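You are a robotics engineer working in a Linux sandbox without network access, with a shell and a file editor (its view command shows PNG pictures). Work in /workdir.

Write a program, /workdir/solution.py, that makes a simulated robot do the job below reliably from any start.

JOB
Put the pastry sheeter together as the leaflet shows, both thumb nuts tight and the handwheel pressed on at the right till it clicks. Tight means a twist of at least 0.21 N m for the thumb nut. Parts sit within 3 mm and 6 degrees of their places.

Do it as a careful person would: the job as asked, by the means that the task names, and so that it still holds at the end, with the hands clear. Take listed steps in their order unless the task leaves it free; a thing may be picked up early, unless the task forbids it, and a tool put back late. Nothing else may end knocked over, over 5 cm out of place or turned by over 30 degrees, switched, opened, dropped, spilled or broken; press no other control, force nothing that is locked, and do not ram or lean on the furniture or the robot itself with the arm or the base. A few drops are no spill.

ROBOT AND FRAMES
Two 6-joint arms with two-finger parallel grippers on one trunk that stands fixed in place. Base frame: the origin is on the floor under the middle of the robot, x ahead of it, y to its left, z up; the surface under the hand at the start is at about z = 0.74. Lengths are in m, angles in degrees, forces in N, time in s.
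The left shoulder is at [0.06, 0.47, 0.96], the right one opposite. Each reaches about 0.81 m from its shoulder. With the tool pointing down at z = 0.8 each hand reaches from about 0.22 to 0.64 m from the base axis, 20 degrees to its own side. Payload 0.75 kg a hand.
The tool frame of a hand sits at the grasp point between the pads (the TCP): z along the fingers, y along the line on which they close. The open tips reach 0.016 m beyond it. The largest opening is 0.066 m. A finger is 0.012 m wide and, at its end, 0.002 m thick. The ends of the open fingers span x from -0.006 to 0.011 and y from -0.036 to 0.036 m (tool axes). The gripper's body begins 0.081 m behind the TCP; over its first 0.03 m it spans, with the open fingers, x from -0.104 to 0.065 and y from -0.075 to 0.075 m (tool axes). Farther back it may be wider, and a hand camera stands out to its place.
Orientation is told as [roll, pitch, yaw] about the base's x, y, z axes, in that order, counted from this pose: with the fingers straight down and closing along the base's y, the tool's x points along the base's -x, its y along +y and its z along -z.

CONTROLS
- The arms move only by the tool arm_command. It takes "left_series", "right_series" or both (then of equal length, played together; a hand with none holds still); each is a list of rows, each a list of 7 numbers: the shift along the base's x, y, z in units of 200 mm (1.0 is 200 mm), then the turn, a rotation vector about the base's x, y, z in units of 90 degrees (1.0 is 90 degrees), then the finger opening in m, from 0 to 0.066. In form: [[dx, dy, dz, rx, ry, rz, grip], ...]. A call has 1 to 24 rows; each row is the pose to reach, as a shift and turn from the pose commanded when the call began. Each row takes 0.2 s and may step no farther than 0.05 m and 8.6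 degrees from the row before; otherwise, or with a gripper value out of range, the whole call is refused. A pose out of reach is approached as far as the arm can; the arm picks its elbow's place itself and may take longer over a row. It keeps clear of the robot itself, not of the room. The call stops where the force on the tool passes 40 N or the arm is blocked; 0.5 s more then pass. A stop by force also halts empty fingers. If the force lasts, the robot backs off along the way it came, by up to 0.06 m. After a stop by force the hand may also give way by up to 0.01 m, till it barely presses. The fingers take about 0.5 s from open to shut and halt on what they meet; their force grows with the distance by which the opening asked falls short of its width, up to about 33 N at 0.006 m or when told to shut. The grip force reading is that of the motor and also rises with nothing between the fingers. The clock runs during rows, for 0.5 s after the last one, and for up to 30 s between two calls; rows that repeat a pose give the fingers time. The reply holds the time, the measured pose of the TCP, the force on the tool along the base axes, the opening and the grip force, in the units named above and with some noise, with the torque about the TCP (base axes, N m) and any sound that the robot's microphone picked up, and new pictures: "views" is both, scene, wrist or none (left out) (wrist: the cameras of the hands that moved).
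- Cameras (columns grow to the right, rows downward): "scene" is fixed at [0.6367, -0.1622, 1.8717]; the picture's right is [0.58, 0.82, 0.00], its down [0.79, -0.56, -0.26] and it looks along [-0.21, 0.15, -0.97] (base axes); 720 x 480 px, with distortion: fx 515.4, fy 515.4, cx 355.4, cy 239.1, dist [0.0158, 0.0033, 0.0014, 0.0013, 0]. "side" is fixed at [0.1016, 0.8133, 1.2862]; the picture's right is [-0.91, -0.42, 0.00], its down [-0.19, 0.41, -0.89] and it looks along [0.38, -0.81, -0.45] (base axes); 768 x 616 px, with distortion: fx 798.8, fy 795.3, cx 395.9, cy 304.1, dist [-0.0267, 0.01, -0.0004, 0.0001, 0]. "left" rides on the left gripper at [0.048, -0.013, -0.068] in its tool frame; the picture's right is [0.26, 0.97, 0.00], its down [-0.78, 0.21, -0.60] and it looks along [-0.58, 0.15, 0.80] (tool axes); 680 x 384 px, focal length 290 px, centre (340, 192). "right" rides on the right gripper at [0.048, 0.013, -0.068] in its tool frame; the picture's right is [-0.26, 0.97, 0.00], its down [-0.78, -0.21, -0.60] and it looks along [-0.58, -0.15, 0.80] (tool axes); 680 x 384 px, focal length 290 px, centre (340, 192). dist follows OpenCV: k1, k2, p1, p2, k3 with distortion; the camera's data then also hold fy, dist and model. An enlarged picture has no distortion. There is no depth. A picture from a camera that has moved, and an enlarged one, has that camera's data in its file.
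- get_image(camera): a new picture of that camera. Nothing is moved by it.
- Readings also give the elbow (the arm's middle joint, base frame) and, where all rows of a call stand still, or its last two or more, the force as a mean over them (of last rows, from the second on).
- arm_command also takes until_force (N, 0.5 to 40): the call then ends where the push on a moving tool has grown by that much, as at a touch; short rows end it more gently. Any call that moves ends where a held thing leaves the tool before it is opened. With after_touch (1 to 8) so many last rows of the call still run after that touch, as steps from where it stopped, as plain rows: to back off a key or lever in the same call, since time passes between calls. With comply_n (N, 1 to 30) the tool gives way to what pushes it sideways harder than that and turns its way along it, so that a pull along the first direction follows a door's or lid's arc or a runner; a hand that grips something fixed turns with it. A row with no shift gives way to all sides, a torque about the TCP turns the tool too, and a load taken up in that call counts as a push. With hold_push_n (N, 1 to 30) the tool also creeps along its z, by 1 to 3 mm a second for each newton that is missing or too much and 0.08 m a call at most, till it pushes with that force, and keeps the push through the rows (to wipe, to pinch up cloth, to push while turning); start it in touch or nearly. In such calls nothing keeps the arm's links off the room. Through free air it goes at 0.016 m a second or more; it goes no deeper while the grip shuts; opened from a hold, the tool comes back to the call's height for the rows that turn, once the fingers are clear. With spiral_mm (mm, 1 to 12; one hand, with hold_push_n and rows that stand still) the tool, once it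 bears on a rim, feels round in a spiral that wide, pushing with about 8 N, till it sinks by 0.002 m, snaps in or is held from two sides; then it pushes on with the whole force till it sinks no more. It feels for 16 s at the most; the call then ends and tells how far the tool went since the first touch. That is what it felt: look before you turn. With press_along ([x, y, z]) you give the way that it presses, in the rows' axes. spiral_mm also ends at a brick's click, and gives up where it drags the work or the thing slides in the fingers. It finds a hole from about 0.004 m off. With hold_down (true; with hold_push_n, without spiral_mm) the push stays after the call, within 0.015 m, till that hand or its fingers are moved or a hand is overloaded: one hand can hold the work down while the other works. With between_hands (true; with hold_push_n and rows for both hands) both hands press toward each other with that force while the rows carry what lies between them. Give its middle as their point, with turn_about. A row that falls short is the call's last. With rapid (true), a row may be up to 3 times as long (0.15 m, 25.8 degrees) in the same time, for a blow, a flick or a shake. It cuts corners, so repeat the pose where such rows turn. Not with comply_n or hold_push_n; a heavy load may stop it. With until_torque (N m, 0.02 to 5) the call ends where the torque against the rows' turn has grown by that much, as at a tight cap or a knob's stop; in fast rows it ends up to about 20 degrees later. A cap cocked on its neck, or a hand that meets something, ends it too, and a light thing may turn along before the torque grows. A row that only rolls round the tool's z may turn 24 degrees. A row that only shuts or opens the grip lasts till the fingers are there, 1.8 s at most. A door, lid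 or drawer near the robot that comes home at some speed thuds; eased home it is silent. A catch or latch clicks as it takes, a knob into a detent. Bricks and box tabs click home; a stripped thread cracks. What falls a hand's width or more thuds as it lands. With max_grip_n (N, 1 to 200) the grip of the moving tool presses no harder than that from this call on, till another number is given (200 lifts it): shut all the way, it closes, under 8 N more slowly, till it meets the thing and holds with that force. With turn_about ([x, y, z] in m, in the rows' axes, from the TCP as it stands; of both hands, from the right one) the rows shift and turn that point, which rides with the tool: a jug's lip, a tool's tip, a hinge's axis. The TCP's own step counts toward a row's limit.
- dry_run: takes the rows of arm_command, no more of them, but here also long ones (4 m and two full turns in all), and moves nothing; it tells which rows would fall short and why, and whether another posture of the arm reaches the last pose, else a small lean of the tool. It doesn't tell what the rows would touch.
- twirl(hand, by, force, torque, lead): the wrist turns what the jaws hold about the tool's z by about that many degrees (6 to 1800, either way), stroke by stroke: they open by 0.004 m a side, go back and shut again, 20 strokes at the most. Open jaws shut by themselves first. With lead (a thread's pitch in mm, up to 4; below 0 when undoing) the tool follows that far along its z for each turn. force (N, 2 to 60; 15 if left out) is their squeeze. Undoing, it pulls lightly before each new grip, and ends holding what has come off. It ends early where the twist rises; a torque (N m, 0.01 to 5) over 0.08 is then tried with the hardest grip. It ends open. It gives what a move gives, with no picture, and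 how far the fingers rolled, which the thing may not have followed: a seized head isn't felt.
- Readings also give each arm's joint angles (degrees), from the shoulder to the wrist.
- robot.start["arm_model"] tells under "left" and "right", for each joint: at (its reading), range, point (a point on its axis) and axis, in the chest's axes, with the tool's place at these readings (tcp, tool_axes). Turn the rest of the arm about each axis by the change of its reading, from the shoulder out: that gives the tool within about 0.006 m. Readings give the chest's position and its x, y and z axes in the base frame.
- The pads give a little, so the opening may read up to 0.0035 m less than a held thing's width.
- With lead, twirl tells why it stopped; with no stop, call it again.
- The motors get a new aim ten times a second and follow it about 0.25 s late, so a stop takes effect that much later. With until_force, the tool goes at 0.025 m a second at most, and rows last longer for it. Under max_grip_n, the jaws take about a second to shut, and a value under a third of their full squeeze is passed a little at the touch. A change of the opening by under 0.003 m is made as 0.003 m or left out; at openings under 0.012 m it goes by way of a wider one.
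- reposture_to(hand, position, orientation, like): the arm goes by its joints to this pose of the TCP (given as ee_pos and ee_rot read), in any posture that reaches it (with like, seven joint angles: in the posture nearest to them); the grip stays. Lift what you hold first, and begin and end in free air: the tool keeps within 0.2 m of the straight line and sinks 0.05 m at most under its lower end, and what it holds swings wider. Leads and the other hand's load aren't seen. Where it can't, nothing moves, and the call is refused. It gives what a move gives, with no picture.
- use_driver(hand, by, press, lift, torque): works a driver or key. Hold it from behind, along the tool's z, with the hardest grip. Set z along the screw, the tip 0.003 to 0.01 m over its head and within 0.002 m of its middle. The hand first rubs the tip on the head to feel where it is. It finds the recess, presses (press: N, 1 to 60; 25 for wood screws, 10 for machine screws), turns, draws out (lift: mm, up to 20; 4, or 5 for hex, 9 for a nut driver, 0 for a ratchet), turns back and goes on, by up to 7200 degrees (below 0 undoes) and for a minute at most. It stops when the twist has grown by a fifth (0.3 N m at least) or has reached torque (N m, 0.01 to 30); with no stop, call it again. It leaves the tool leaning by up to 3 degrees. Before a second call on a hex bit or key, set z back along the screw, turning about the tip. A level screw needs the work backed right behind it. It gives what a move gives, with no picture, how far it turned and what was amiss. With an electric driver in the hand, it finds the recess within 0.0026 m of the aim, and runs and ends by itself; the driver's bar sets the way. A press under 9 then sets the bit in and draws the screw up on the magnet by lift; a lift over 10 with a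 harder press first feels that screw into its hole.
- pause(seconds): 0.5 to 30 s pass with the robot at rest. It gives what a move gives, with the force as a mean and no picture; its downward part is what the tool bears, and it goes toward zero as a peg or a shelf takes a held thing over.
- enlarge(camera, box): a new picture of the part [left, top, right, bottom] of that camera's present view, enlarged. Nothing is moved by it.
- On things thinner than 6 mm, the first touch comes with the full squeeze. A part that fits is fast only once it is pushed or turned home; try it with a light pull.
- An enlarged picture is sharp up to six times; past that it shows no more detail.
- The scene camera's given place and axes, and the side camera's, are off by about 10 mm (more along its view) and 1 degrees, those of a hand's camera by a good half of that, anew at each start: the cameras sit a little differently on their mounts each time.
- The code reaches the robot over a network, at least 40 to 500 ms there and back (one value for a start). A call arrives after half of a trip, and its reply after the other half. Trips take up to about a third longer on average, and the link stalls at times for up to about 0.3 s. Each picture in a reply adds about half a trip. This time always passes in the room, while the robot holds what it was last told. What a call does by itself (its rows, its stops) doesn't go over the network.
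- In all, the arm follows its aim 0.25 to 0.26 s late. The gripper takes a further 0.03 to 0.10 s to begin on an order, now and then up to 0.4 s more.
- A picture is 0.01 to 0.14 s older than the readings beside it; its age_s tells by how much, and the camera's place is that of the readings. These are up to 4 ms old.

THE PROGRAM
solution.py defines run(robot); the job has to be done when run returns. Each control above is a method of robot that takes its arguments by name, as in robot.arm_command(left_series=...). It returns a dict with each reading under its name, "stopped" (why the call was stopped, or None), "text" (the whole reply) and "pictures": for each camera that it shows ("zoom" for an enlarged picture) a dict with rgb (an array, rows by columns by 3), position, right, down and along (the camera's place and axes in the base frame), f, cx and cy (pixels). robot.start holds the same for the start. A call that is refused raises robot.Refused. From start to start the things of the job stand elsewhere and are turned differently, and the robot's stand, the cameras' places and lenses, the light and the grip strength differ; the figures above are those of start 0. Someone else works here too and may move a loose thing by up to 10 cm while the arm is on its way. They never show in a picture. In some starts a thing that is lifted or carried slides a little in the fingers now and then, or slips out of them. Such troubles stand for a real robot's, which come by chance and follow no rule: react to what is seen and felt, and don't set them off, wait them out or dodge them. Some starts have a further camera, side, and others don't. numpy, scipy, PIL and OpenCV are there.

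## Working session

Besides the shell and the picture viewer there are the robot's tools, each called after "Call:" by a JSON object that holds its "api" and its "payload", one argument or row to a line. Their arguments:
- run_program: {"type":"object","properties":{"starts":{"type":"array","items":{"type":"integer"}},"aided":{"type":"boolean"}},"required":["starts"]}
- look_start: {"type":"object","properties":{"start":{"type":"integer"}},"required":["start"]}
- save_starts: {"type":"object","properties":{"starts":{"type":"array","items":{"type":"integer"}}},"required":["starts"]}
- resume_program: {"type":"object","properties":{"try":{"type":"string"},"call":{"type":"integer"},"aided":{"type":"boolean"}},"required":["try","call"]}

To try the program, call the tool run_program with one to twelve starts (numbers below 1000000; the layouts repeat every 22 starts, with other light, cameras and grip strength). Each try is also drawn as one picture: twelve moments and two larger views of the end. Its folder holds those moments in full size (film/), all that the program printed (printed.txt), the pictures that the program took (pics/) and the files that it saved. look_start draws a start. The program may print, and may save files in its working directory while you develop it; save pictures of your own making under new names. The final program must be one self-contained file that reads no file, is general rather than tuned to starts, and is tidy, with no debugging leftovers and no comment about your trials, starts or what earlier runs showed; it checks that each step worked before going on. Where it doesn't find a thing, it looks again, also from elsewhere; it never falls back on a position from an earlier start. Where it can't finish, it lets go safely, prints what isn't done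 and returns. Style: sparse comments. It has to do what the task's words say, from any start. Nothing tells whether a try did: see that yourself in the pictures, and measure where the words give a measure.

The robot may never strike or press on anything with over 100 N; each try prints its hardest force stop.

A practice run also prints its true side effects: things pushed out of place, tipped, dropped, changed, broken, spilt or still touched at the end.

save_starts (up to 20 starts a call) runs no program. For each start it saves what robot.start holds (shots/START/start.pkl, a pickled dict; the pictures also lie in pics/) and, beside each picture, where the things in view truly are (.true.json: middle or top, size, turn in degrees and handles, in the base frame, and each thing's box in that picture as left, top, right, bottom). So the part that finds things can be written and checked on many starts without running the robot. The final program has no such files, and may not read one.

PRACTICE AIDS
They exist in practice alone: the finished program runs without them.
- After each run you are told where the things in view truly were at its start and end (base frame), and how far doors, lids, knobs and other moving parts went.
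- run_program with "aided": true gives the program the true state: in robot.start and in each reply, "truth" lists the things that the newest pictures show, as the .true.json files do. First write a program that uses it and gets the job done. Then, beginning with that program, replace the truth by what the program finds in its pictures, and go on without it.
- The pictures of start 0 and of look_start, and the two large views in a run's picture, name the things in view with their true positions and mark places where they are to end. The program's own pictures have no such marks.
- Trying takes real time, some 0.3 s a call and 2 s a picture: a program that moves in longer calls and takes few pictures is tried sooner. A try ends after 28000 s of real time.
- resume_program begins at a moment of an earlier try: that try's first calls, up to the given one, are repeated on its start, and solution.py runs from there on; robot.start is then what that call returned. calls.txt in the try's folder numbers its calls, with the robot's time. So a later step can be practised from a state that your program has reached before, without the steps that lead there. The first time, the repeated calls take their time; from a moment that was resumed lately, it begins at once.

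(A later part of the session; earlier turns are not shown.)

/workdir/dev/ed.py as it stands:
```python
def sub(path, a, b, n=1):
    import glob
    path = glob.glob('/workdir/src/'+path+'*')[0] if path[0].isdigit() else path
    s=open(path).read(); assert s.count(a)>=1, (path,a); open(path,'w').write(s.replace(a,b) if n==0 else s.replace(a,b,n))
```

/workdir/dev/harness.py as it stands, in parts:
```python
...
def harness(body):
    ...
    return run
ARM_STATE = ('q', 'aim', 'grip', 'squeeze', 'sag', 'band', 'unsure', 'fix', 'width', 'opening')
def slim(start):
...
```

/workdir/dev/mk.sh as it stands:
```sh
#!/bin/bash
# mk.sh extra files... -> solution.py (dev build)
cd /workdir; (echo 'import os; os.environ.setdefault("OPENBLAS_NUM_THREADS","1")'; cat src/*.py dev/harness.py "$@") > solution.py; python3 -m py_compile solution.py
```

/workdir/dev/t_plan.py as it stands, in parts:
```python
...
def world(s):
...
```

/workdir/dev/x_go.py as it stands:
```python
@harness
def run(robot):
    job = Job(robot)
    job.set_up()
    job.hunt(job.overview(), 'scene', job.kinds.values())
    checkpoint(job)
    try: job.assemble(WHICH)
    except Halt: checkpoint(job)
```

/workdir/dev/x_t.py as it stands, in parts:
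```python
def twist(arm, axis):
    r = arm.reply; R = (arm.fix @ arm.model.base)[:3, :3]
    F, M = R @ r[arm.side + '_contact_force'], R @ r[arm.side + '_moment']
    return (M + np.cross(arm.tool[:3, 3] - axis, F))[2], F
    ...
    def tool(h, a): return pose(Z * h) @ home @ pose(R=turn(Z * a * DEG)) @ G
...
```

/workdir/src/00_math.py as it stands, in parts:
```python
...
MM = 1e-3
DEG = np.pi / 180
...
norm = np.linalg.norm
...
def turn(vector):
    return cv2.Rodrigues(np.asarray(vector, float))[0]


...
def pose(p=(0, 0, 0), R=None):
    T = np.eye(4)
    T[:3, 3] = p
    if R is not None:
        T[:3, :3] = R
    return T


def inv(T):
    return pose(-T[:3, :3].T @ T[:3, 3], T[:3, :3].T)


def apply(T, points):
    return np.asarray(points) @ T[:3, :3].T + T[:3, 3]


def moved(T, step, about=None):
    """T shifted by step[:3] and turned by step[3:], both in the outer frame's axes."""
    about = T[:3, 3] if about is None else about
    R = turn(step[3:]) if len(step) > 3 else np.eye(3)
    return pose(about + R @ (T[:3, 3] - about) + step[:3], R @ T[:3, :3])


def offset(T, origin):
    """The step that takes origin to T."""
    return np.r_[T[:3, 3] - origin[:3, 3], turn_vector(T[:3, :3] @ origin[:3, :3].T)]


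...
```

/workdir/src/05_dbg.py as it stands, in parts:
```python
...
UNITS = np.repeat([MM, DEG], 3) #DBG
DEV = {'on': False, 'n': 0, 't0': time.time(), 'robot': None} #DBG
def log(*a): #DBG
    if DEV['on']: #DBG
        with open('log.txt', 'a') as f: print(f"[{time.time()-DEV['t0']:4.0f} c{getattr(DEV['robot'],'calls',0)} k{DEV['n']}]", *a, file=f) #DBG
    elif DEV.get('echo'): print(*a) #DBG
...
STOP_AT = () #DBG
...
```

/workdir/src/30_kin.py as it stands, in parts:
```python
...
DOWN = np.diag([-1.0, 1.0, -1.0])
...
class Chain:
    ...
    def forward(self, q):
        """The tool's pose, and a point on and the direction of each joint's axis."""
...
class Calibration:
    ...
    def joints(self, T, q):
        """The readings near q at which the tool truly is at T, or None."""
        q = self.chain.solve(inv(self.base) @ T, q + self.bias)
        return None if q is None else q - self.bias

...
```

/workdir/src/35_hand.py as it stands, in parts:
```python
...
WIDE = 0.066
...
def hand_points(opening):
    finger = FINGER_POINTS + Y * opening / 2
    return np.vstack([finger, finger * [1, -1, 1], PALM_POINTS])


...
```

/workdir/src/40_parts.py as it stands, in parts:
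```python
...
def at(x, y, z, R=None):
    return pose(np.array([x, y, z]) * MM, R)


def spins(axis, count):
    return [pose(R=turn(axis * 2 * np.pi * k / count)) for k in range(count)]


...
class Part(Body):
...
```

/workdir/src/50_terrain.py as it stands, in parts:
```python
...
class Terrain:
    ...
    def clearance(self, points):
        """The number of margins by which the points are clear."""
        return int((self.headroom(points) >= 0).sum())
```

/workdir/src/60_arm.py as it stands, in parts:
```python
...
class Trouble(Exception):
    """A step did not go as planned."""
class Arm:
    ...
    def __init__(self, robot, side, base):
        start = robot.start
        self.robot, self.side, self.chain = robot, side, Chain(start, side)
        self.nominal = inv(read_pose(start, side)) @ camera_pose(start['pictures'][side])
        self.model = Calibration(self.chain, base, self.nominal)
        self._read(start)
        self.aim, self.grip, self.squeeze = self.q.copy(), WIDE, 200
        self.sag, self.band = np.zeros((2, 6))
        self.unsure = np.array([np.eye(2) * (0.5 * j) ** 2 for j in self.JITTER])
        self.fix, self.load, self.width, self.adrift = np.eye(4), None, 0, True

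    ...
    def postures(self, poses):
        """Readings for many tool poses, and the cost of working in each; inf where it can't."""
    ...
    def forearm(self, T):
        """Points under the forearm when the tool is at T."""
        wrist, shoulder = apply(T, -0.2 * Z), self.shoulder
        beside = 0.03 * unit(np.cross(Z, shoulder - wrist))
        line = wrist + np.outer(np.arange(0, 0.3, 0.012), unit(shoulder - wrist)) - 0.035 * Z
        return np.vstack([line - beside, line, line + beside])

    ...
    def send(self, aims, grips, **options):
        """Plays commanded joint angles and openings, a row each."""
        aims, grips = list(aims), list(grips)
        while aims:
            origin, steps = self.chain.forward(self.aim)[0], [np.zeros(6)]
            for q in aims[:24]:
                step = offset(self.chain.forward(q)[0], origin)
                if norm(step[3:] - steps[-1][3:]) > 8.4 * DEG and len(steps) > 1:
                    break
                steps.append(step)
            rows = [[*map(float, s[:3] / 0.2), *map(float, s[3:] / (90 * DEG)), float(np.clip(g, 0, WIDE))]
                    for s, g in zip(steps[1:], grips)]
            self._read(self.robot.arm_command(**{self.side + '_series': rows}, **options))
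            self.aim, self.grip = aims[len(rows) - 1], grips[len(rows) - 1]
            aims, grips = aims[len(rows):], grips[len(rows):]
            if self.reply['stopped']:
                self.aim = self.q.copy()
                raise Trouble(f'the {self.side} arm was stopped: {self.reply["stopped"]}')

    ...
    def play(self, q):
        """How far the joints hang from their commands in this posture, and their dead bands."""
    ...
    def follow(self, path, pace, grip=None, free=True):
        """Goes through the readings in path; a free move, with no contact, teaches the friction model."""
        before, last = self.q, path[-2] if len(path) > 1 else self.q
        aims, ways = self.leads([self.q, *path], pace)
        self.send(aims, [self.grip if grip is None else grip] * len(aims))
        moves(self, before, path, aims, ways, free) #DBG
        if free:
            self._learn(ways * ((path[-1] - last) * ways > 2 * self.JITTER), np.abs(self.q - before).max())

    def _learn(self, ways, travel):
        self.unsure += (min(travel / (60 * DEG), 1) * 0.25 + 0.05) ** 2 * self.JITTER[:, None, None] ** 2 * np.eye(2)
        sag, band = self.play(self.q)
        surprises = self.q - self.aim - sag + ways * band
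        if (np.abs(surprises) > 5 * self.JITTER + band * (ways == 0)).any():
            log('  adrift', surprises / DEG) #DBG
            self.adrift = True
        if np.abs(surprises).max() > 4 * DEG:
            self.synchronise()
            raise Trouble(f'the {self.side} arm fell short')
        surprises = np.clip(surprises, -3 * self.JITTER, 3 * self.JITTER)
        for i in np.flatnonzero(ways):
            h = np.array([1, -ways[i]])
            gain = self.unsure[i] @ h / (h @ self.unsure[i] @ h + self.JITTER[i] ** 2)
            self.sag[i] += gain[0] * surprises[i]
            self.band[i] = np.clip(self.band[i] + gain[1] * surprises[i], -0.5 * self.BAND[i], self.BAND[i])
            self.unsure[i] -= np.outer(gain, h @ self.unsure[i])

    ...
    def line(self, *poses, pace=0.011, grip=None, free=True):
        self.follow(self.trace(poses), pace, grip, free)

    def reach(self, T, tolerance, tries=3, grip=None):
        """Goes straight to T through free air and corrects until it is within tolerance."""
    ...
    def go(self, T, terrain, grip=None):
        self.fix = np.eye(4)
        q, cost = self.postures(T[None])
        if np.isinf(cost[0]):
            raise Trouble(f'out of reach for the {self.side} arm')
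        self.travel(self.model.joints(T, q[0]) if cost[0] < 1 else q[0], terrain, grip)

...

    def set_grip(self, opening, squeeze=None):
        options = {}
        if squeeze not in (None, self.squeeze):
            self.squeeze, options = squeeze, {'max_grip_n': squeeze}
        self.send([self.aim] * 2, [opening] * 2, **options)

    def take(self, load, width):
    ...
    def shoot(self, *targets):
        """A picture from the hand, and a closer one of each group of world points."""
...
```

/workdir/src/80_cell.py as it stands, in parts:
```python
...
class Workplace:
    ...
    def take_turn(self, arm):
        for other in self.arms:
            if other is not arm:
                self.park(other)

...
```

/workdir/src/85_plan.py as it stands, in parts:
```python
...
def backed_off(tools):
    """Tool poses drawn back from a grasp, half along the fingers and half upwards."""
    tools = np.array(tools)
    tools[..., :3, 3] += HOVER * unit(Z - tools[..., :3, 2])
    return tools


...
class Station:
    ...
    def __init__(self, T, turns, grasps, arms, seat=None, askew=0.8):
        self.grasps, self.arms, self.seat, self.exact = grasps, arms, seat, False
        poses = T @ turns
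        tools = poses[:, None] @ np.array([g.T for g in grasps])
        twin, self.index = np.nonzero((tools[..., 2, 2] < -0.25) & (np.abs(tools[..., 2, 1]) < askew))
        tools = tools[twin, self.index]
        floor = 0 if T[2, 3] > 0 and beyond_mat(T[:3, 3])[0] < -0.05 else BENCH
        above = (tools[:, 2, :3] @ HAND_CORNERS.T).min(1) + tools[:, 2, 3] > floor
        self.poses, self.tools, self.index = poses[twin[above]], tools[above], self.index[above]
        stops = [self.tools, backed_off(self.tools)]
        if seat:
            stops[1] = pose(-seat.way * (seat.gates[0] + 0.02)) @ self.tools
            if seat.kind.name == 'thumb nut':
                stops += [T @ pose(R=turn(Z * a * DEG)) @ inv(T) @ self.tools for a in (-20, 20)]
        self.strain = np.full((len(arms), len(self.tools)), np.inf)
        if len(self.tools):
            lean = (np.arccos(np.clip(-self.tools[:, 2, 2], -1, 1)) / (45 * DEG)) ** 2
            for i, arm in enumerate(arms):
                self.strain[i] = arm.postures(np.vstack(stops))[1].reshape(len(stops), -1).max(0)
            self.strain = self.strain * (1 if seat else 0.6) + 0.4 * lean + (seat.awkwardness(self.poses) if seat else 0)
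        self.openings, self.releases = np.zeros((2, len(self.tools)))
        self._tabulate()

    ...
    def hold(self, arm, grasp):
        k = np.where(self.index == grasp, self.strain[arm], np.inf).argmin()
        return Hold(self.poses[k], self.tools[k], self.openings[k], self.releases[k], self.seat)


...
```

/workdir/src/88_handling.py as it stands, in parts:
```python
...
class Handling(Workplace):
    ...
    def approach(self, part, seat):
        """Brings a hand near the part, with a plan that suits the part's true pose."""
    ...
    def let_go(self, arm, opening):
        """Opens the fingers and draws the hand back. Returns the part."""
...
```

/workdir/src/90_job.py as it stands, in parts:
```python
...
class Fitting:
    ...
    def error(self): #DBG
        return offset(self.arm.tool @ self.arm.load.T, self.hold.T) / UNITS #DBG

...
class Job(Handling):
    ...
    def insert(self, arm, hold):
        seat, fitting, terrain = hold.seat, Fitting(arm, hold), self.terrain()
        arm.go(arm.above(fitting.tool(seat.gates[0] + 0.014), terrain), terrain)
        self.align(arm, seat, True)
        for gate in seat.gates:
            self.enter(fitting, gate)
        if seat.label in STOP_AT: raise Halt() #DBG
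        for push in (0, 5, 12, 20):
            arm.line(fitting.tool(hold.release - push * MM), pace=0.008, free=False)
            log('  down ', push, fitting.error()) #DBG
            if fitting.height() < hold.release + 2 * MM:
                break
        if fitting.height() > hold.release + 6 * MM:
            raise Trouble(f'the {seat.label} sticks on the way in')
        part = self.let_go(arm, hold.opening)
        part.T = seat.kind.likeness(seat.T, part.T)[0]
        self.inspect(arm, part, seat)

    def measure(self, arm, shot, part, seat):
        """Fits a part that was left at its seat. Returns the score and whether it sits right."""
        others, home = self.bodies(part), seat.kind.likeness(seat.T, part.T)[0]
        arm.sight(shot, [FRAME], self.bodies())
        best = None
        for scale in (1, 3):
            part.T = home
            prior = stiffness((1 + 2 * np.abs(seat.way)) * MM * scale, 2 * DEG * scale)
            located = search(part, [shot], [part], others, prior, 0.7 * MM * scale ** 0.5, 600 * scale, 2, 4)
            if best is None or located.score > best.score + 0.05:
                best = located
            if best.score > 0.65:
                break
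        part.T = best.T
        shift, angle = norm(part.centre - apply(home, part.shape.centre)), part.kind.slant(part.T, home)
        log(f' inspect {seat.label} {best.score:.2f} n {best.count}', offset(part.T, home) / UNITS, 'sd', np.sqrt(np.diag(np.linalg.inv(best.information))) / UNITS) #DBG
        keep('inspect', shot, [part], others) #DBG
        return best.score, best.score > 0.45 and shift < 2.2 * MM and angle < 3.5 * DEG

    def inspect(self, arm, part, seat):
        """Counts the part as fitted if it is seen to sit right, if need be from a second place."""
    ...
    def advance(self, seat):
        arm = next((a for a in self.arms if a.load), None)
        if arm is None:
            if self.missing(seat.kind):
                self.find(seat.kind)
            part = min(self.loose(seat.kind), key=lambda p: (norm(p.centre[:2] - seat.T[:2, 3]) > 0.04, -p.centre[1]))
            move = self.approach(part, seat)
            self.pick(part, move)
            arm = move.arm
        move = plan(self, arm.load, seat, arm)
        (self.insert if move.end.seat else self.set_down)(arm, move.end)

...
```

```bash
cd /workdir; sed 's/  */ /g' runs/024_start12/log.txt | awk 'NR>4 && (NR%4==0 || NR>22)' | cut -c1-220
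```

```text
[ 205 c152 k0] turn 3 [ -0.29 -0.24 5.93 0.13 -0.05 -44.58] tw 0.08 [-9.49 -9.06 0.23] open 28.0
[ 312 c168 k0] turn 7 [ 0.37 -0.51 3.78 -0.17 -0.09 -44.84] tw 0.09 [-9.2 -9.11 -0.67] open 28.3
[ 461 c184 k0] turn 11 [ 0.42 -0.51 2.55 0.02 0.04 -44.7 ] tw 0.10 [-6.88 -7.84 0.73] open 28.3
[ 577 c200 k0] turn 15 [ 0.79 -0.74 2.06 -0.07 -0.17 -44.61] tw 0.07 [-8.46 -8.91 0.43] open 28.3
[ 651 c212 k0] turn 18 [ 0.38 -0.84 0.55 0.03 -0.17 -44.69] tw 0.07 [-5.83 -6.28 -0.18] open 28.3
[ 676 c216 k0] turn 19 [ 0.84 -0.94 0.19 -0.28 0.01 -44.85] tw 0.11 [-8.48 -9.72 0.53] open 28.3
[ 700 c220 k0] turn 20 [ 0.59 -0.77 -0.04 0.03 -0.17 -44.79] tw 0.08 [-5.59 -6.73 -0.18] open 28.3
[ 724 c224 k0] turn 21 [ 0.09 -0.68 -0.52 -0.18 0.02 -44.73] tw 0.08 [-7.97 -8.38 0.13] open 28.3
[ 748 c228 k0] turn 22 [ 0.28 -0.76 0.64 0.12 0.04 -44.77] tw 0.06 [-7.17 -8.4 0.23] open 28.3
[ 771 c232 k0] turn 23 [ -0.17 -0.68 -0.05 -0.08 -0.06 -44.21] tw 0.23 [-7.34 -7.57 0.33] open 28.8
[ 773 c233 k0] checkpoint 233
[ 781 c235 k0] shut 11 9.7 [-0. -0.52 -0.06 -0.09 0.18 15.25] tw -0.03 [-6.44 -4.37 -0.39] open 28.8
[ 784 c236 k0] turn 13 [-0.09 -0.82 0.22 0.02 -0.27 13.53] tw 0.12 [11.58 8.84 0.37] open 28.8
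[ 787 c237 k0] turn 11 [-0.24 -0.77 0.07 -0.16 0.04 11.73] tw 0.10 [-7.3 -6.66 -0.08] open 29.1
[ 791 c238 k0] turn 9 [-0.14 -0.79 0.2 -0.26 0.04 9.41] tw 0.12 [1.63 0.05 0.1 ] open 29.1
[ 794 c239 k0] turn 6 [-0.1 -0.73 0.13 -0.23 -0.02 6.52] tw 0.08 [ 1.75 0.84 -0.5 ] open 29.1
[ 797 c240 k0] turn 0 [-0.26 -0.63 -0.09 -0.21 -0.08 0.42] tw 0.04 [-7.85 -7.59 -0.47] open 28.6
[ 803 c241 k0] turn -10 [-0.21 -0.55 0.04 0.05 -0.2 -9.35] tw 0.22 [-7.29 -6.56 0.22] open 28.3
[ 812 c244 k0] shut 16 14.7 [ 0.28 0.01 0.42 0.04 0.15 15.07] tw -0.03 [-5.3 -3.53 -0.09] open 28.6
[ 815 c245 k0] turn 13 [ 0.51 0.11 0.63 -0.1 -0.11 13.62] tw 0.16 [9.91 7.17 0.28] open 28.6
[ 818 c246 k0] turn 11 [ 0.41 -0.1 0.57 -0.28 -0.16 11.59] tw 0.14 [ 4.76 1.99 -1.3 ] open 28.6
[ 821 c247 k0] turn 9 [ 0.2 -0.41 0.61 -0.46 -0.21 9.45] tw 0.17 [ 3.61 2.37 -2.01] open 28.8
[ 825 c248 k0] turn 6 [ 0.34 -0.31 0.43 -0.31 -0.3 6.37] tw 0.10 [4.39 0.94 1. ] open 28.8
[ 828 c249 k0] turn 0 [ 0.3 -0.36 0.44 -0.48 -0. 0.36] tw 0.07 [-6.68 -7.87 -0.07] open 28.6
[ 833 c250 k0] turn -10 [ 0.49 -0.38 0.66 -0.22 -0.3 -8.91] tw 0.24 [-2.55 -4.06 -0.28] open 28.3
[ 840 c253 k0] shut 22 19.2 [ 0.27 0.14 0.82 0.12 0.2 14.99] tw 0.02 [-5.79 -4.06 0.61] open 28.3
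[ 844 c254 k0] turn 13 [ 0.24 -0.12 1.11 0.08 -0.35 13.84] tw 0.21 [11.58 8.83 -0.33] open 28.6
[ 847 c255 k0] turn 11 [ 0.12 -0.21 0.96 -0.18 -0.08 12.11] tw 0.28 [-6.89 -6.63 -0.18] open 28.6
[ 851 c256 k0] turn 9 [ 0.25 -0.26 1.1 -0.37 -0.13 9.97] tw 0.24 [5.16 3.96 0.89] open 28.6
[ 854 c257 k0] turn 6 [ 0.23 -0.35 1.04 -0.4 -0.11 6.87] tw 0.17 [4.27 2.08 1.2 ] open 28.6
[ 858 c258 k0] turn 0 [-0.01 -0.37 1.08 -0.03 0.03 0.86] tw 0.12 [5.85 4.47 2.69] open 28.6
[ 863 c259 k0] turn -10 [ 0.87 -0.34 0.66 -0.2 -0.07 -8.9 ] tw 0.29 [-6.25 -7.03 0.03] open 28.0
[ 871 c262 k0] shut 200 32.8 [ 0.28 -0.24 0.45 -0.23 0.2 15.13] tw -0.04 [-8.49 -6.48 0.22] open 28.0
[ 874 c263 k0] turn 13 [ 0.39 -0.27 0.75 -0.31 -0.12 13.98] tw 0.37 [ 9.68 7. -0.02] open 28.0
[ 878 c264 k0] turn 11 [ 0.41 -0.33 0.75 -0.22 -0.33 12.78] tw 0.37 [ 9.17 6.27 -1.92] open 28.0
[ 882 c265 k0] turn 9 [ 0.27 -0.27 0.57 -0.24 -0.27 10.68] tw 0.43 [-1. -1.26 0.1 ] open 28.3
[ 885 c266 k0] turn 6 [ 0.13 -0.67 0.52 -0.36 -0.3 7.76] tw 0.38 [-6.24 -6.32 -0.08] open 28.3
[ 890 c267 k0] turn 0 [ 0.09 -0.6 0.58 -0.11 -0.23 1.12] tw 0.26 [-5.37 -5.95 -0.18] open 28.3
[ 893 c268 k0] turn -10 [ 0.24 -0.59 0.66 -0.06 0.08 -9.36] tw 0.14 [-6.32 -7.52 0.13] open 27.7
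[ 896 c269 k0] time: 553.7
left_ee_pos: [0.2651, 0.5897, 1.0464]
left_ee_rot: [0.2, -25.0, 29.6]
left_contact_force: [3.9, 1.5, 2.1]
left_mean force: [3.13, 1.08, 2.16]
left_moment: [-0.13, 0.08, 0.05]
left_opening: 0.0661
left_gripper_force: 0.0
left_joint angles: [-30.4, -39.9, 0.0, 130.1, 0.1, 64.9, -0.8]
left_elbow: [-0.0671, 0.396, 1.228]
right_ee_pos: [0.4224, -0.0571, 0.9264]
right_ee_rot: [2.4, -11.8, 26.2]
right_contact_force: [-6.8, -7.2, -1.2]
right_mean force: [-6.4, -8.41, -1.7]
right_moment: [0.14, -0.08, 0.03]
right_opening: 0.0378
right_gripper_force: 0.0
right_joint angles: [49.6, 33.2, 0.0, 67.7, -2.6, 67.5, 23.9]
right_elbow: [0.1989, -0.3068, 1.1783]
right joints allow a turn about the tool's z of: [150.0, -200.0]
chest position: [-0.0, -0.0, 0.9599]
chest axes: [[1.0, 0.0, 0.0], [0.0, 1.0, 0.0], [0.0, 0.0, 1.0]]
[ 896 c269 k0] END cpu 6 rss 119
```

```bash
cd /workdir
python3 - <<'E'
import sys; sys.path.insert(0,'dev')
from ed import sub
sub('60','''        self.send(aims, [self.grip if grip is None else grip] * len(aims))
''','''        aims += aims[-1:] * 2 * (pace > 0.015)
        self.send(aims, [self.grip if grip is None else grip] * len(aims))
''')
sub('60','''    def _learn(self''','''    def stroke(self, path, opening):
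        """Opens, goes back along a close-set path of readings, grips and follows it."""
        aims, grips = [], []
        for leg, grip in ((path[::-1], opening), (path, 0)):
            rows = [aims[-1] if aims else self.aim]
            for a, b in zip(leg, leg[1:]):
                sag, band = self.play(b)
                rows.append(b - sag + np.sign(b - a) * band)
            aims += rows + rows[-1:] * (grip > 0)
            grips += [grip] * (len(aims) - len(grips))
        self.send(aims, grips)

    def wrench(self, point):
        """The force on the tool and its torque about a world point; both include the joints' friction."""
        R = self.model.base[:3, :3]
        force = R @ self.reply[self.side + '_contact_force']
        return force, R @ self.reply[self.side + '_moment'] + np.cross(self.tool[:3, 3] - point, force)

    def _learn(self''')
sub('60','''    def set_grip(self, opening, squeeze=None):
        options = {}
        if squeeze not in (None, self.squeeze):
            self.squeeze, options = squeeze, {'max_grip_n': squeeze}
        self.send([self.aim] * 2, [opening] * 2, **options)
''','''    def set_grip(self, opening):
        self.send([self.aim] * 2, [opening] * 2)
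''')
sub('60',"self.aim, self.grip, self.squeeze = self.q.copy(), WIDE, 200","self.aim, self.grip = self.q.copy(), WIDE")
sub('dev/harness.py',"'squeeze', ","")
sub('85','''            if seat.kind.name == 'thumb nut':
                stops += [T @ pose(R=turn(Z * a * DEG)) @ inv(T) @ self.tools for a in (-20, 20)]
''','')
open('src/85_plan.py','a').write('''def widest_stroke(place, nut, seat):
    """The arm and its tool poses that turn a seated nut farthest clockwise, leaning least."""
    terrain, best = place.terrain(nut), (-np.inf, None, None)
    for arm, tilt in itertools.product(place.arms, range(-60, 66, 5)):
        arm.fix = np.eye(4)
        grasp = at(0, 0, 12.5, turn(Y * tilt * DEG) @ DOWN) @ at(-3, 0, -10)
        tools = np.array([seat.T @ inv(spin) @ grasp for spin in spins(Z, 45)] * 2)
        q, cost = arm.postures(tools)
        cost = np.maximum(cost, arm.postures(pose(0.03 * Z) @ tools)[1])
        for k in np.flatnonzero(cost[:45] < 4):
            if terrain.clearance(apply(tools[k], hand_points(0.042))) < 2 or terrain.clearance(arm.forearm(tools[k])) < 4:
                cost[k::45] = np.inf
        for first, count in itertools.product(range(45), range(4, 12)):
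            run = slice(first, first + count)
            pace = np.abs(np.diff(q[run], axis=0)).max() / (8 * DEG)
            if cost[run].max() < 4 and pace < 2.5:
                rating = 4 * np.log(count) - cost[run].max() - pace - (tilt / 40) ** 2 - (tilt < 0)
                best = max(best, (rating, arm, tools[run]), key=lambda b: b[0])
    if best[1] is None:
        raise Trouble(f'no hand can turn the {seat.label}')
    log(f' stroke {best[1].side} {best[0]:.1f} n {len(best[2])} tilt', round(np.degrees(np.arccos(-best[2][0][2, 2]))), 'cam up', best[2][0][2, 0] > 0) #DBG
    return best[1:]


''')
E
cd dev; cat > t_st.py <<'E'
from t_plan import *
DEV['echo']=True
for s in map(int,sys.argv[1:]):
    w=world(s); w.parts=[]
    for seat in w.seats[:15]:
        p=Part(seat.kind,seat.T); p.seat=seat; w.parts.append(p)
        if 'nut' in seat.label:
            t=time.time(); print(s,end=' ')
            try: widest_stroke(w,p,seat)
            except Trouble as e: print(e)
print(time.time()-t)
E
OMP_NUM_THREADS=1 python3 t_st.py $(seq 0 21) | paste - -
```

```text
0  stroke left 6.6 n 11 tilt 25 cam up False	0  stroke right 6.9 n 11 tilt 20 cam up False
1  stroke left 6.7 n 11 tilt 20 cam up False	1  stroke right 3.6 n 9 tilt 40 cam up False
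2  stroke left 6.2 n 11 tilt 25 cam up False	2  stroke right 6.4 n 11 tilt 25 cam up False
3  stroke right 5.9 n 11 tilt 30 cam up False	3  stroke right 8.4 n 11 tilt 0 cam up False
4  stroke right 7.2 n 11 tilt 15 cam up False	4  stroke right 8.6 n 11 tilt 0 cam up False
5  stroke left 7.6 n 11 tilt 0 cam up False	5  stroke right 6.6 n 11 tilt 25 cam up False
6  stroke left 7.9 n 11 tilt 0 cam up False	6  stroke right 6.9 n 11 tilt 20 cam up False
7  stroke left 7.1 n 11 tilt 15 cam up False	7  stroke right 8.2 n 11 tilt 0 cam up False
8  stroke left 6.4 n 11 tilt 25 cam up False	8  stroke right 6.0 n 11 tilt 30 cam up False
9  stroke left 6.9 n 11 tilt 20 cam up False	9  stroke right 5.4 n 11 tilt 35 cam up False
10  stroke left 8.6 n 11 tilt 0 cam up False	10  stroke right 5.6 n 11 tilt 30 cam up False
11  stroke left 6.6 n 11 tilt 25 cam up False	11  stroke right 6.6 n 11 tilt 25 cam up False
12  stroke right 7.4 n 11 tilt 0 cam up False	12  stroke right 8.6 n 11 tilt 0 cam up False
13  stroke left 8.5 n 11 tilt 0 cam up False	13  stroke right 6.5 n 11 tilt 25 cam up False
14  stroke right 7.2 n 11 tilt 15 cam up False	14  stroke right 8.6 n 11 tilt 5 cam up True
15  stroke left 6.3 n 11 tilt 25 cam up False	15  stroke right 7.7 n 11 tilt 0 cam up False
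16  stroke left 8.6 n 11 tilt 5 cam up True	16  stroke right 6.4 n 11 tilt 25 cam up False
17  stroke left 6.6 n 11 tilt 25 cam up False	17  stroke right 7.2 n 11 tilt 15 cam up False
18  stroke left 5.4 n 11 tilt 35 cam up False	18  stroke right 6.1 n 11 tilt 30 cam up False
19  stroke left 4.0 n 10 tilt 40 cam up False	19  stroke right 6.6 n 11 tilt 25 cam up False
20  stroke right 6.5 n 11 tilt 25 cam up False	20  stroke right 8.6 n 11 tilt 0 cam up False
21  stroke right 5.5 n 11 tilt 35 cam up False	21  stroke right 7.2 n 11 tilt 0 cam up False
0.360914945602417	
```

```bash
cd /workdir; python3 - <<'E'
import sys; sys.path.insert(0,'dev')
from ed import sub
for a,b in (("spins(Z, 45)","spins(Z, 48)"),("cost[:45]","cost[:48]"),("k::45","k::48"),("range(45)","range(48)"),("(8 * DEG)\n            if cost","(7.5 * DEG)\n            if cost")): sub('85',a,b)
sub('60','''            origin, steps = self.chain.forward(self.aim)[0], [np.zeros(6)]
            for q in aims[:24]:
                step = offset(self.chain.forward(q)[0], origin)
                if norm(step[3:] - steps[-1][3:]) > 8.4 * DEG and len(steps) > 1:
                    break
                steps.append(step)
''','''            origin, steps = self.chain.forward(self.aim)[0], [np.zeros(6)]
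            while len(steps) <= min(len(aims), 24) and norm(steps[-1][3:]) < 150 * DEG:
                k = len(steps) - 1
                step = offset(self.chain.forward(aims[k])[0], origin)
                if norm((step - steps[k])[3:]) < 8.5 * DEG and norm((step - steps[k])[:3]) < 0.049:
                    steps.append(step)
                else:
                    aims.insert(k, (aims[k] + (aims[k - 1] if k else self.aim)) / 2)
                    grips.insert(k, grips[k])
''')
sub('90','''        for push in (0, 5, 12, 20):''','''        if seat.kind.name == 'thumb nut':
            return self.start_nut(fitting)
        for push in (0, 5, 12, 20):''')
sub('90','''    def measure(self''','''    def start_nut(self, fitting):
        arm, seat = fitting.arm, fitting.seat
        arm.line(fitting.tool(-3 * MM), pace=0.004, free=False)
        log('  down ', fitting.error()) #DBG
        height = fitting.height()
        nut = self.let_go(arm, fitting.hold.opening)
        nut.T = moved(seat.T, height * Z)

    def twists(self, arm, tools, axis):
        """The twist against the hand at each small step of a short stroke."""
        start = tools[max(len(tools) // 2 - 2, 0)]
        arm.line(*tools[:len(tools) // 2 - 1:-1], start, grip=0.04)
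        arm.set_grip(0)
        found = []
        for angle in np.arange(3, 37, 3) * DEG:
            arm.line(moved(start, np.r_[0, 0, 0, -angle * Z], axis), free=False)
            found.append(arm.wrench(axis)[1][2])
        arm.set_grip(0.04)
        arm.line(*tools[min(len(tools) // 2 + 3, len(tools) - 1):])
        log('  twists', np.array(found), f'grip {arm.reply[arm.side + "_gripper_force"]}') #DBG
        return np.array(found)

    def screw(self, nut, seat):
        """Turns a nut down its stud until the pads slip on it with enough twist."""
        arm, tools = widest_stroke(self, nut, seat)
        axis, height = seat.T[:3, 3], nut.T[2, 3] - seat.T[2, 3]
        self.take_turn(arm)
        arm.go(backed_off(moved(tools[-1], height * Z)), self.terrain(), 0.04)
        self.measure(arm, arm.shoot(apply(nut.T, nut.shape.vertices)), nut, seat)
        arm.reach(moved(tools[-1], height * Z), 2 * MM)
        free, gain = self.twists(arm, pose(height * Z) @ tools, axis), 1.25 * MM * (len(tools) - 1) / 48
        for k in range(int(0.0105 / gain)):
            height -= gain
            poses, path = pose(max(height, 0) * Z) @ tools, [arm.q]
            for T in poses[::-1]:
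                path.insert(0, arm.model.joints(inv(arm.fix) @ T, path[0]))
            arm.stroke(path[:-1], 0.04)
            log(f'  stroke {k} h {height/MM:.1f} tw {arm.wrench(axis)[1][2]:.2f} op {arm.opening/MM:.1f}', offset(arm.tool, poses[-1]) / UNITS, arm.wrench(axis)[0]) #DBG
        arm.set_grip(0.04)
        self.twists(arm, poses, axis)
        self.twists(arm, poses, axis)
        arm.line(backed_off(arm.tool))
        nut.T = seat.T
        self.inspect(arm, nut, seat)

    def measure(self''')
sub('90','''            move = self.approach(part, seat)
''','''            if seat.kind.name == 'thumb nut' and norm(part.T[:2, 3] - seat.T[:2, 3]) < 4 * MM:
                return self.screw(part, seat)
            move = self.approach(part, seat)
''')
E
cat > dev/x_par.py <<'E'
START=int(os.getcwd().split('start')[-1]) if 'start' in os.getcwd() else 0
WHICH={7:[1,2,3,15], 13:[1,2,3,15]}.get(START,[12,13,14]); STOP_AT=('handwheel',)
E
dev/mk.sh dev/x_par.py dev/x_go.py
```

```text
(no output)
```

Call:
{"api": "run_program", "payload": {
  "starts": [7,13,19,9]
}}

```text
start 7: the program ran to its end; ended at 347 s after 153 calls; force stops 0; side effects: sh wheel is still touched; picture: runs/025_start7/film.png
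truly, at the start (base frame, m): flour pan middle [0.375, -0.377, 0.763], turned -88.0 degrees; lower bearing middle [0.339, 0.1, 0.768], turned -59.0 degrees; lower bearing middle [0.287, 0.327, 0.768], turned 3.0 degrees; gap block middle [0.373, 0.437, 0.757], turned -149.0 degrees; gap block middle [0.228, 0.211, 0.775], turned -24.0 degrees; top block middle [0.264, 0.079, 0.768], turned -94.0 degrees; top block middle [0.444, 0.089, 0.768], turned 128.0 degrees; steel roller middle [0.445, 0.237, 0.777], turned 2.0 degrees; wooden roller middle [0.525, 0.248, 0.777], turned 2.0 degrees; dough table middle [0.46, -0.366, 0.766], turned 93.0 degrees; dough table middle [0.607, -0.397, 0.765], turned -151.0 degrees; finger guard middle [0.275, -0.05, 0.777], turned -88.0 degrees; bridge plate middle [0.361, 0.242, 0.777], turned -88.0 degrees; thumb nut middle [0.252, -0.339, 0.764], turned 165.0 degrees; thumb nut middle [0.275, -0.414, 0.764], turned 38.0 degrees; handwheel middle [0.303, -0.248, 0.793], turned 2.0 degrees
truly, at the end (base frame, m): flour pan middle [0.375, -0.377, 0.763], turned -88.0 degrees; lower bearing middle [0.447, -0.13, 0.808], turned -88.0 degrees; lower bearing middle [0.442, 0.04, 0.808], turned -88.0 degrees; gap block middle [0.373, 0.437, 0.757], turned -149.0 degrees; gap block middle [0.228, 0.211, 0.775], turned -24.0 degrees; top block middle [0.264, 0.079, 0.768], turned -94.0 degrees; top block middle [0.444, 0.089, 0.768], turned 128.0 degrees; steel roller middle [0.445, -0.053, 0.815], turned 2.0 degrees; wooden roller middle [0.525, 0.248, 0.777], turned 2.0 degrees; dough table middle [0.46, -0.366, 0.766], turned 93.0 degrees; dough table middle [0.607, -0.397, 0.765], turned -151.0 degrees; finger guard middle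 [0.275, -0.05, 0.777], turned -88.0 degrees; bridge plate middle [0.361, 0.242, 0.777], turned -88.0 degrees; thumb nut middle [0.252, -0.339, 0.764], turned 165.0 degrees; thumb nut middle [0.275, -0.414, 0.764], turned 38.0 degrees; handwheel middle [0.448, -0.177, 0.815], turned 3.0 degrees

start 13: the program ran to its end; ended at 275 s after 162 calls; force stops 0; side effects: sh wheel is still touched; picture: runs/025_start13/film.png
truly, at the start (base frame, m): flour pan middle [0.382, -0.3, 0.763], turned -89.0 degrees; lower bearing middle [0.367, 0.451, 0.768], turned 129.0 degrees; lower bearing middle [0.269, 0.4, 0.768], turned 123.0 degrees; gap block middle [0.388, 0.196, 0.775], turned -84.0 degrees; gap block middle [0.296, 0.267, 0.775], turned -89.0 degrees; top block middle [0.272, 0.229, 0.768], turned -74.0 degrees; top block middle [0.279, 0.177, 0.768], turned 101.0 degrees; steel roller middle [0.465, 0.313, 0.777], turned 1.0 degrees; wooden roller middle [0.545, 0.322, 0.777], turned 1.0 degrees; dough table middle [0.462, -0.269, 0.766], turned -89.0 degrees; dough table middle [0.552, -0.268, 0.766], turned -89.0 degrees; finger guard middle [0.289, 0.029, 0.777], turned -89.0 degrees; bridge plate middle [0.38, 0.32, 0.777], turned -89.0 degrees; thumb nut middle [0.263, -0.304, 0.764], turned -12.0 degrees; thumb nut middle [0.28, -0.418, 0.749], turned -13.0 degrees; handwheel middle [0.313, -0.169, 0.793], turned 1.0 degrees
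truly, at the end (base frame, m): flour pan middle [0.382, -0.3, 0.763], turned -89.0 degrees; lower bearing middle [0.458, 0.116, 0.808], turned -89.0 degrees; lower bearing middle [0.46, -0.054, 0.808], turned -89.0 degrees; gap block middle [0.388, 0.196, 0.775], turned -84.0 degrees; gap block middle [0.296, 0.267, 0.775], turned -89.0 degrees; top block middle [0.272, 0.229, 0.768], turned -74.0 degrees; top block middle [0.279, 0.177, 0.768], turned 101.0 degrees; steel roller middle [0.459, 0.021, 0.815], turned 1.0 degrees; wooden roller middle [0.545, 0.322, 0.777], turned 1.0 degrees; dough table middle [0.462, -0.269, 0.766], turned -89.0 degrees; dough table middle [0.552, -0.268, 0.766], turned -89.0 degrees; finger guard middle [0.289, 0.029, 0.777], turned -89.0 degrees; bridge plate middle [0.38, 0.32, 0.777], turned -89.0 degrees; thumb nut middle [0.263, -0.304, 0.764], turned -12.0 degrees; thumb nut middle [0.28, -0.418, 0.749], turned -13.0 degrees; handwheel middle [0.46, -0.103, 0.815], turned 1.0 degrees

start 19: the program ran to its end; ended at 3197 s after 1111 calls; force stops 0; side effects: none; picture: runs/025_start19/film.png
truly, at the start (base frame, m): flour pan middle [0.445, -0.429, 0.763], turned -71.0 degrees; lower bearing middle [0.355, 0.208, 0.768], turned 170.0 degrees; lower bearing middle [0.426, 0.331, 0.768], turned -25.0 degrees; gap block middle [0.5, 0.067, 0.775], turned 124.0 degrees; gap block middle [0.367, 0.056, 0.775], turned -126.0 degrees; top block middle [0.405, 0.106, 0.768], turned -160.0 degrees; top block middle [0.432, 0.04, 0.768], turned -121.0 degrees; steel roller middle [0.565, 0.201, 0.777], turned -2.0 degrees; wooden roller middle [0.646, 0.207, 0.777], turned -2.0 degrees; dough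 table middle [0.539, -0.38, 0.766], turned -92.0 degrees; dough table middle [0.629, -0.382, 0.766], turned -92.0 degrees; finger guard middle [0.378, -0.075, 0.777], turned -92.0 degrees; bridge plate middle [0.481, 0.212, 0.777], turned -92.0 degrees; thumb nut middle [0.346, -0.336, 0.764], turned -49.0 degrees; thumb nut middle [0.361, -0.479, 0.764], turned 153.0 degrees; handwheel middle [0.394, -0.274, 0.793], turned -2.0 degrees
truly, at the end (base frame, m): flour pan middle [0.444, -0.429, 0.763], turned -71.0 degrees; lower bearing middle [0.355, 0.208, 0.768], turned 170.0 degrees; lower bearing middle [0.426, 0.331, 0.768], turned -25.0 degrees; gap block middle [0.5, 0.067, 0.775], turned 124.0 degrees; gap block middle [0.367, 0.056, 0.775], turned -126.0 degrees; top block middle [0.405, 0.106, 0.768], turned -160.0 degrees; top block middle [0.432, 0.04, 0.768], turned -121.0 degrees; steel roller middle [0.565, 0.201, 0.777], turned -2.0 degrees; wooden roller middle [0.646, 0.207, 0.777], turned -2.0 degrees; dough table middle [0.539, -0.38, 0.766], turned -92.0 degrees; dough table middle [0.629, -0.382, 0.766], turned -92.0 degrees; finger guard middle [0.378, -0.075, 0.777], turned -92.0 degrees; bridge plate middle [0.549, -0.08, 0.904], turned -93.0 degrees; thumb nut middle [0.531, 0.006, 0.905], turned -173.0 degrees; thumb nut middle [0.361, -0.479, 0.764], turned 153.0 degrees; handwheel middle [0.394, -0.274, 0.792], turned -2.0 degrees
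ets no nearer to its place')
  File "solution.py", line 2253, in assemble
    self.advance(seat)
    ~~~~~~~~~~~~^^^^^^
  File "solution.py", line 2234, in advance
    return self.screw(part, seat)
           ~~~~~~~~~~^^^^^^^^^^^^
  File "solution.py", line 2191, in screw
    self.inspect(arm, nut, seat)
    ~~~~~~~~~~~~^^^^^^^^^^^^^^^^
  File "solution.py", line 2225, in inspect
    raise Trouble(f'the {seat.label} does not sit right')
<run_path>.Trouble: the left thumb nut does not sit right

start 9: the program ran to its end; ended at 959 s after 344 calls; force stops 0; side effects: none; picture: runs/025_start9/film.png
truly, at the start (base frame, m): flour pan middle [0.454, -0.321, 0.763], turned -87.0 degrees; lower bearing middle [0.365, 0.174, 0.768], turned -61.0 degrees; lower bearing middle [0.441, 0.474, 0.75], turned 149.0 degrees; gap block middle [0.333, 0.404, 0.775], turned 108.0 degrees; gap block middle [0.441, 0.164, 0.775], turned -4.0 degrees; top block middle [0.506, 0.153, 0.768], turned 61.0 degrees; top block middle [0.367, 0.295, 0.768], turned 156.0 degrees; steel roller middle [0.511, 0.295, 0.777], turned 3.0 degrees; wooden roller middle [0.591, 0.308, 0.777], turned 3.0 degrees; dough table middle [0.533, -0.286, 0.766], turned -87.0 degrees; dough table middle [0.689, -0.348, 0.764], turned 6.0 degrees; finger guard middle [0.347, 0.004, 0.777], turned -87.0 degrees; bridge plate middle [0.427, 0.299, 0.777], turned -87.0 degrees; thumb nut middle [0.467, -0.205, 0.764], turned -104.0 degrees; thumb nut middle [0.335, -0.301, 0.764], turned -124.0 degrees; handwheel middle [0.38, -0.193, 0.793], turned 3.0 degrees
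truly, at the end (base frame, m): flour pan middle [0.454, -0.321, 0.763], turned -87.0 degrees; lower bearing middle [0.365, 0.174, 0.768], turned -61.0 degrees; lower bearing middle [0.441, 0.474, 0.75], turned 149.0 degrees; gap block middle [0.333, 0.404, 0.775], turned 108.0 degrees; gap block middle [0.441, 0.164, 0.775], turned -4.0 degrees; top block middle [0.506, 0.153, 0.768], turned 61.0 degrees; top block middle [0.367, 0.295, 0.768], turned 156.0 degrees; steel roller middle [0.511, 0.295, 0.777], turned 3.0 degrees; wooden roller middle [0.591, 0.308, 0.777], turned 3.0 degrees; dough table middle [0.533, -0.286, 0.766], turned -87.0 degrees; dough table middle [0.691, -0.348, 0.764], turned 5.0 degrees; finger guard middle [0.347, 0.004, 0.777], turned -87.0 degrees; bridge plate middle [0.517, 0.012, 0.904], turned -87.0 degrees; thumb nut middle [0.492, 0.097, 0.905], turned -168.0 degrees; thumb nut middle [0.542, -0.071, 0.905], turned 94.0 degrees; handwheel middle [0.38, -0.193, 0.793], turned 3.0 degrees
```

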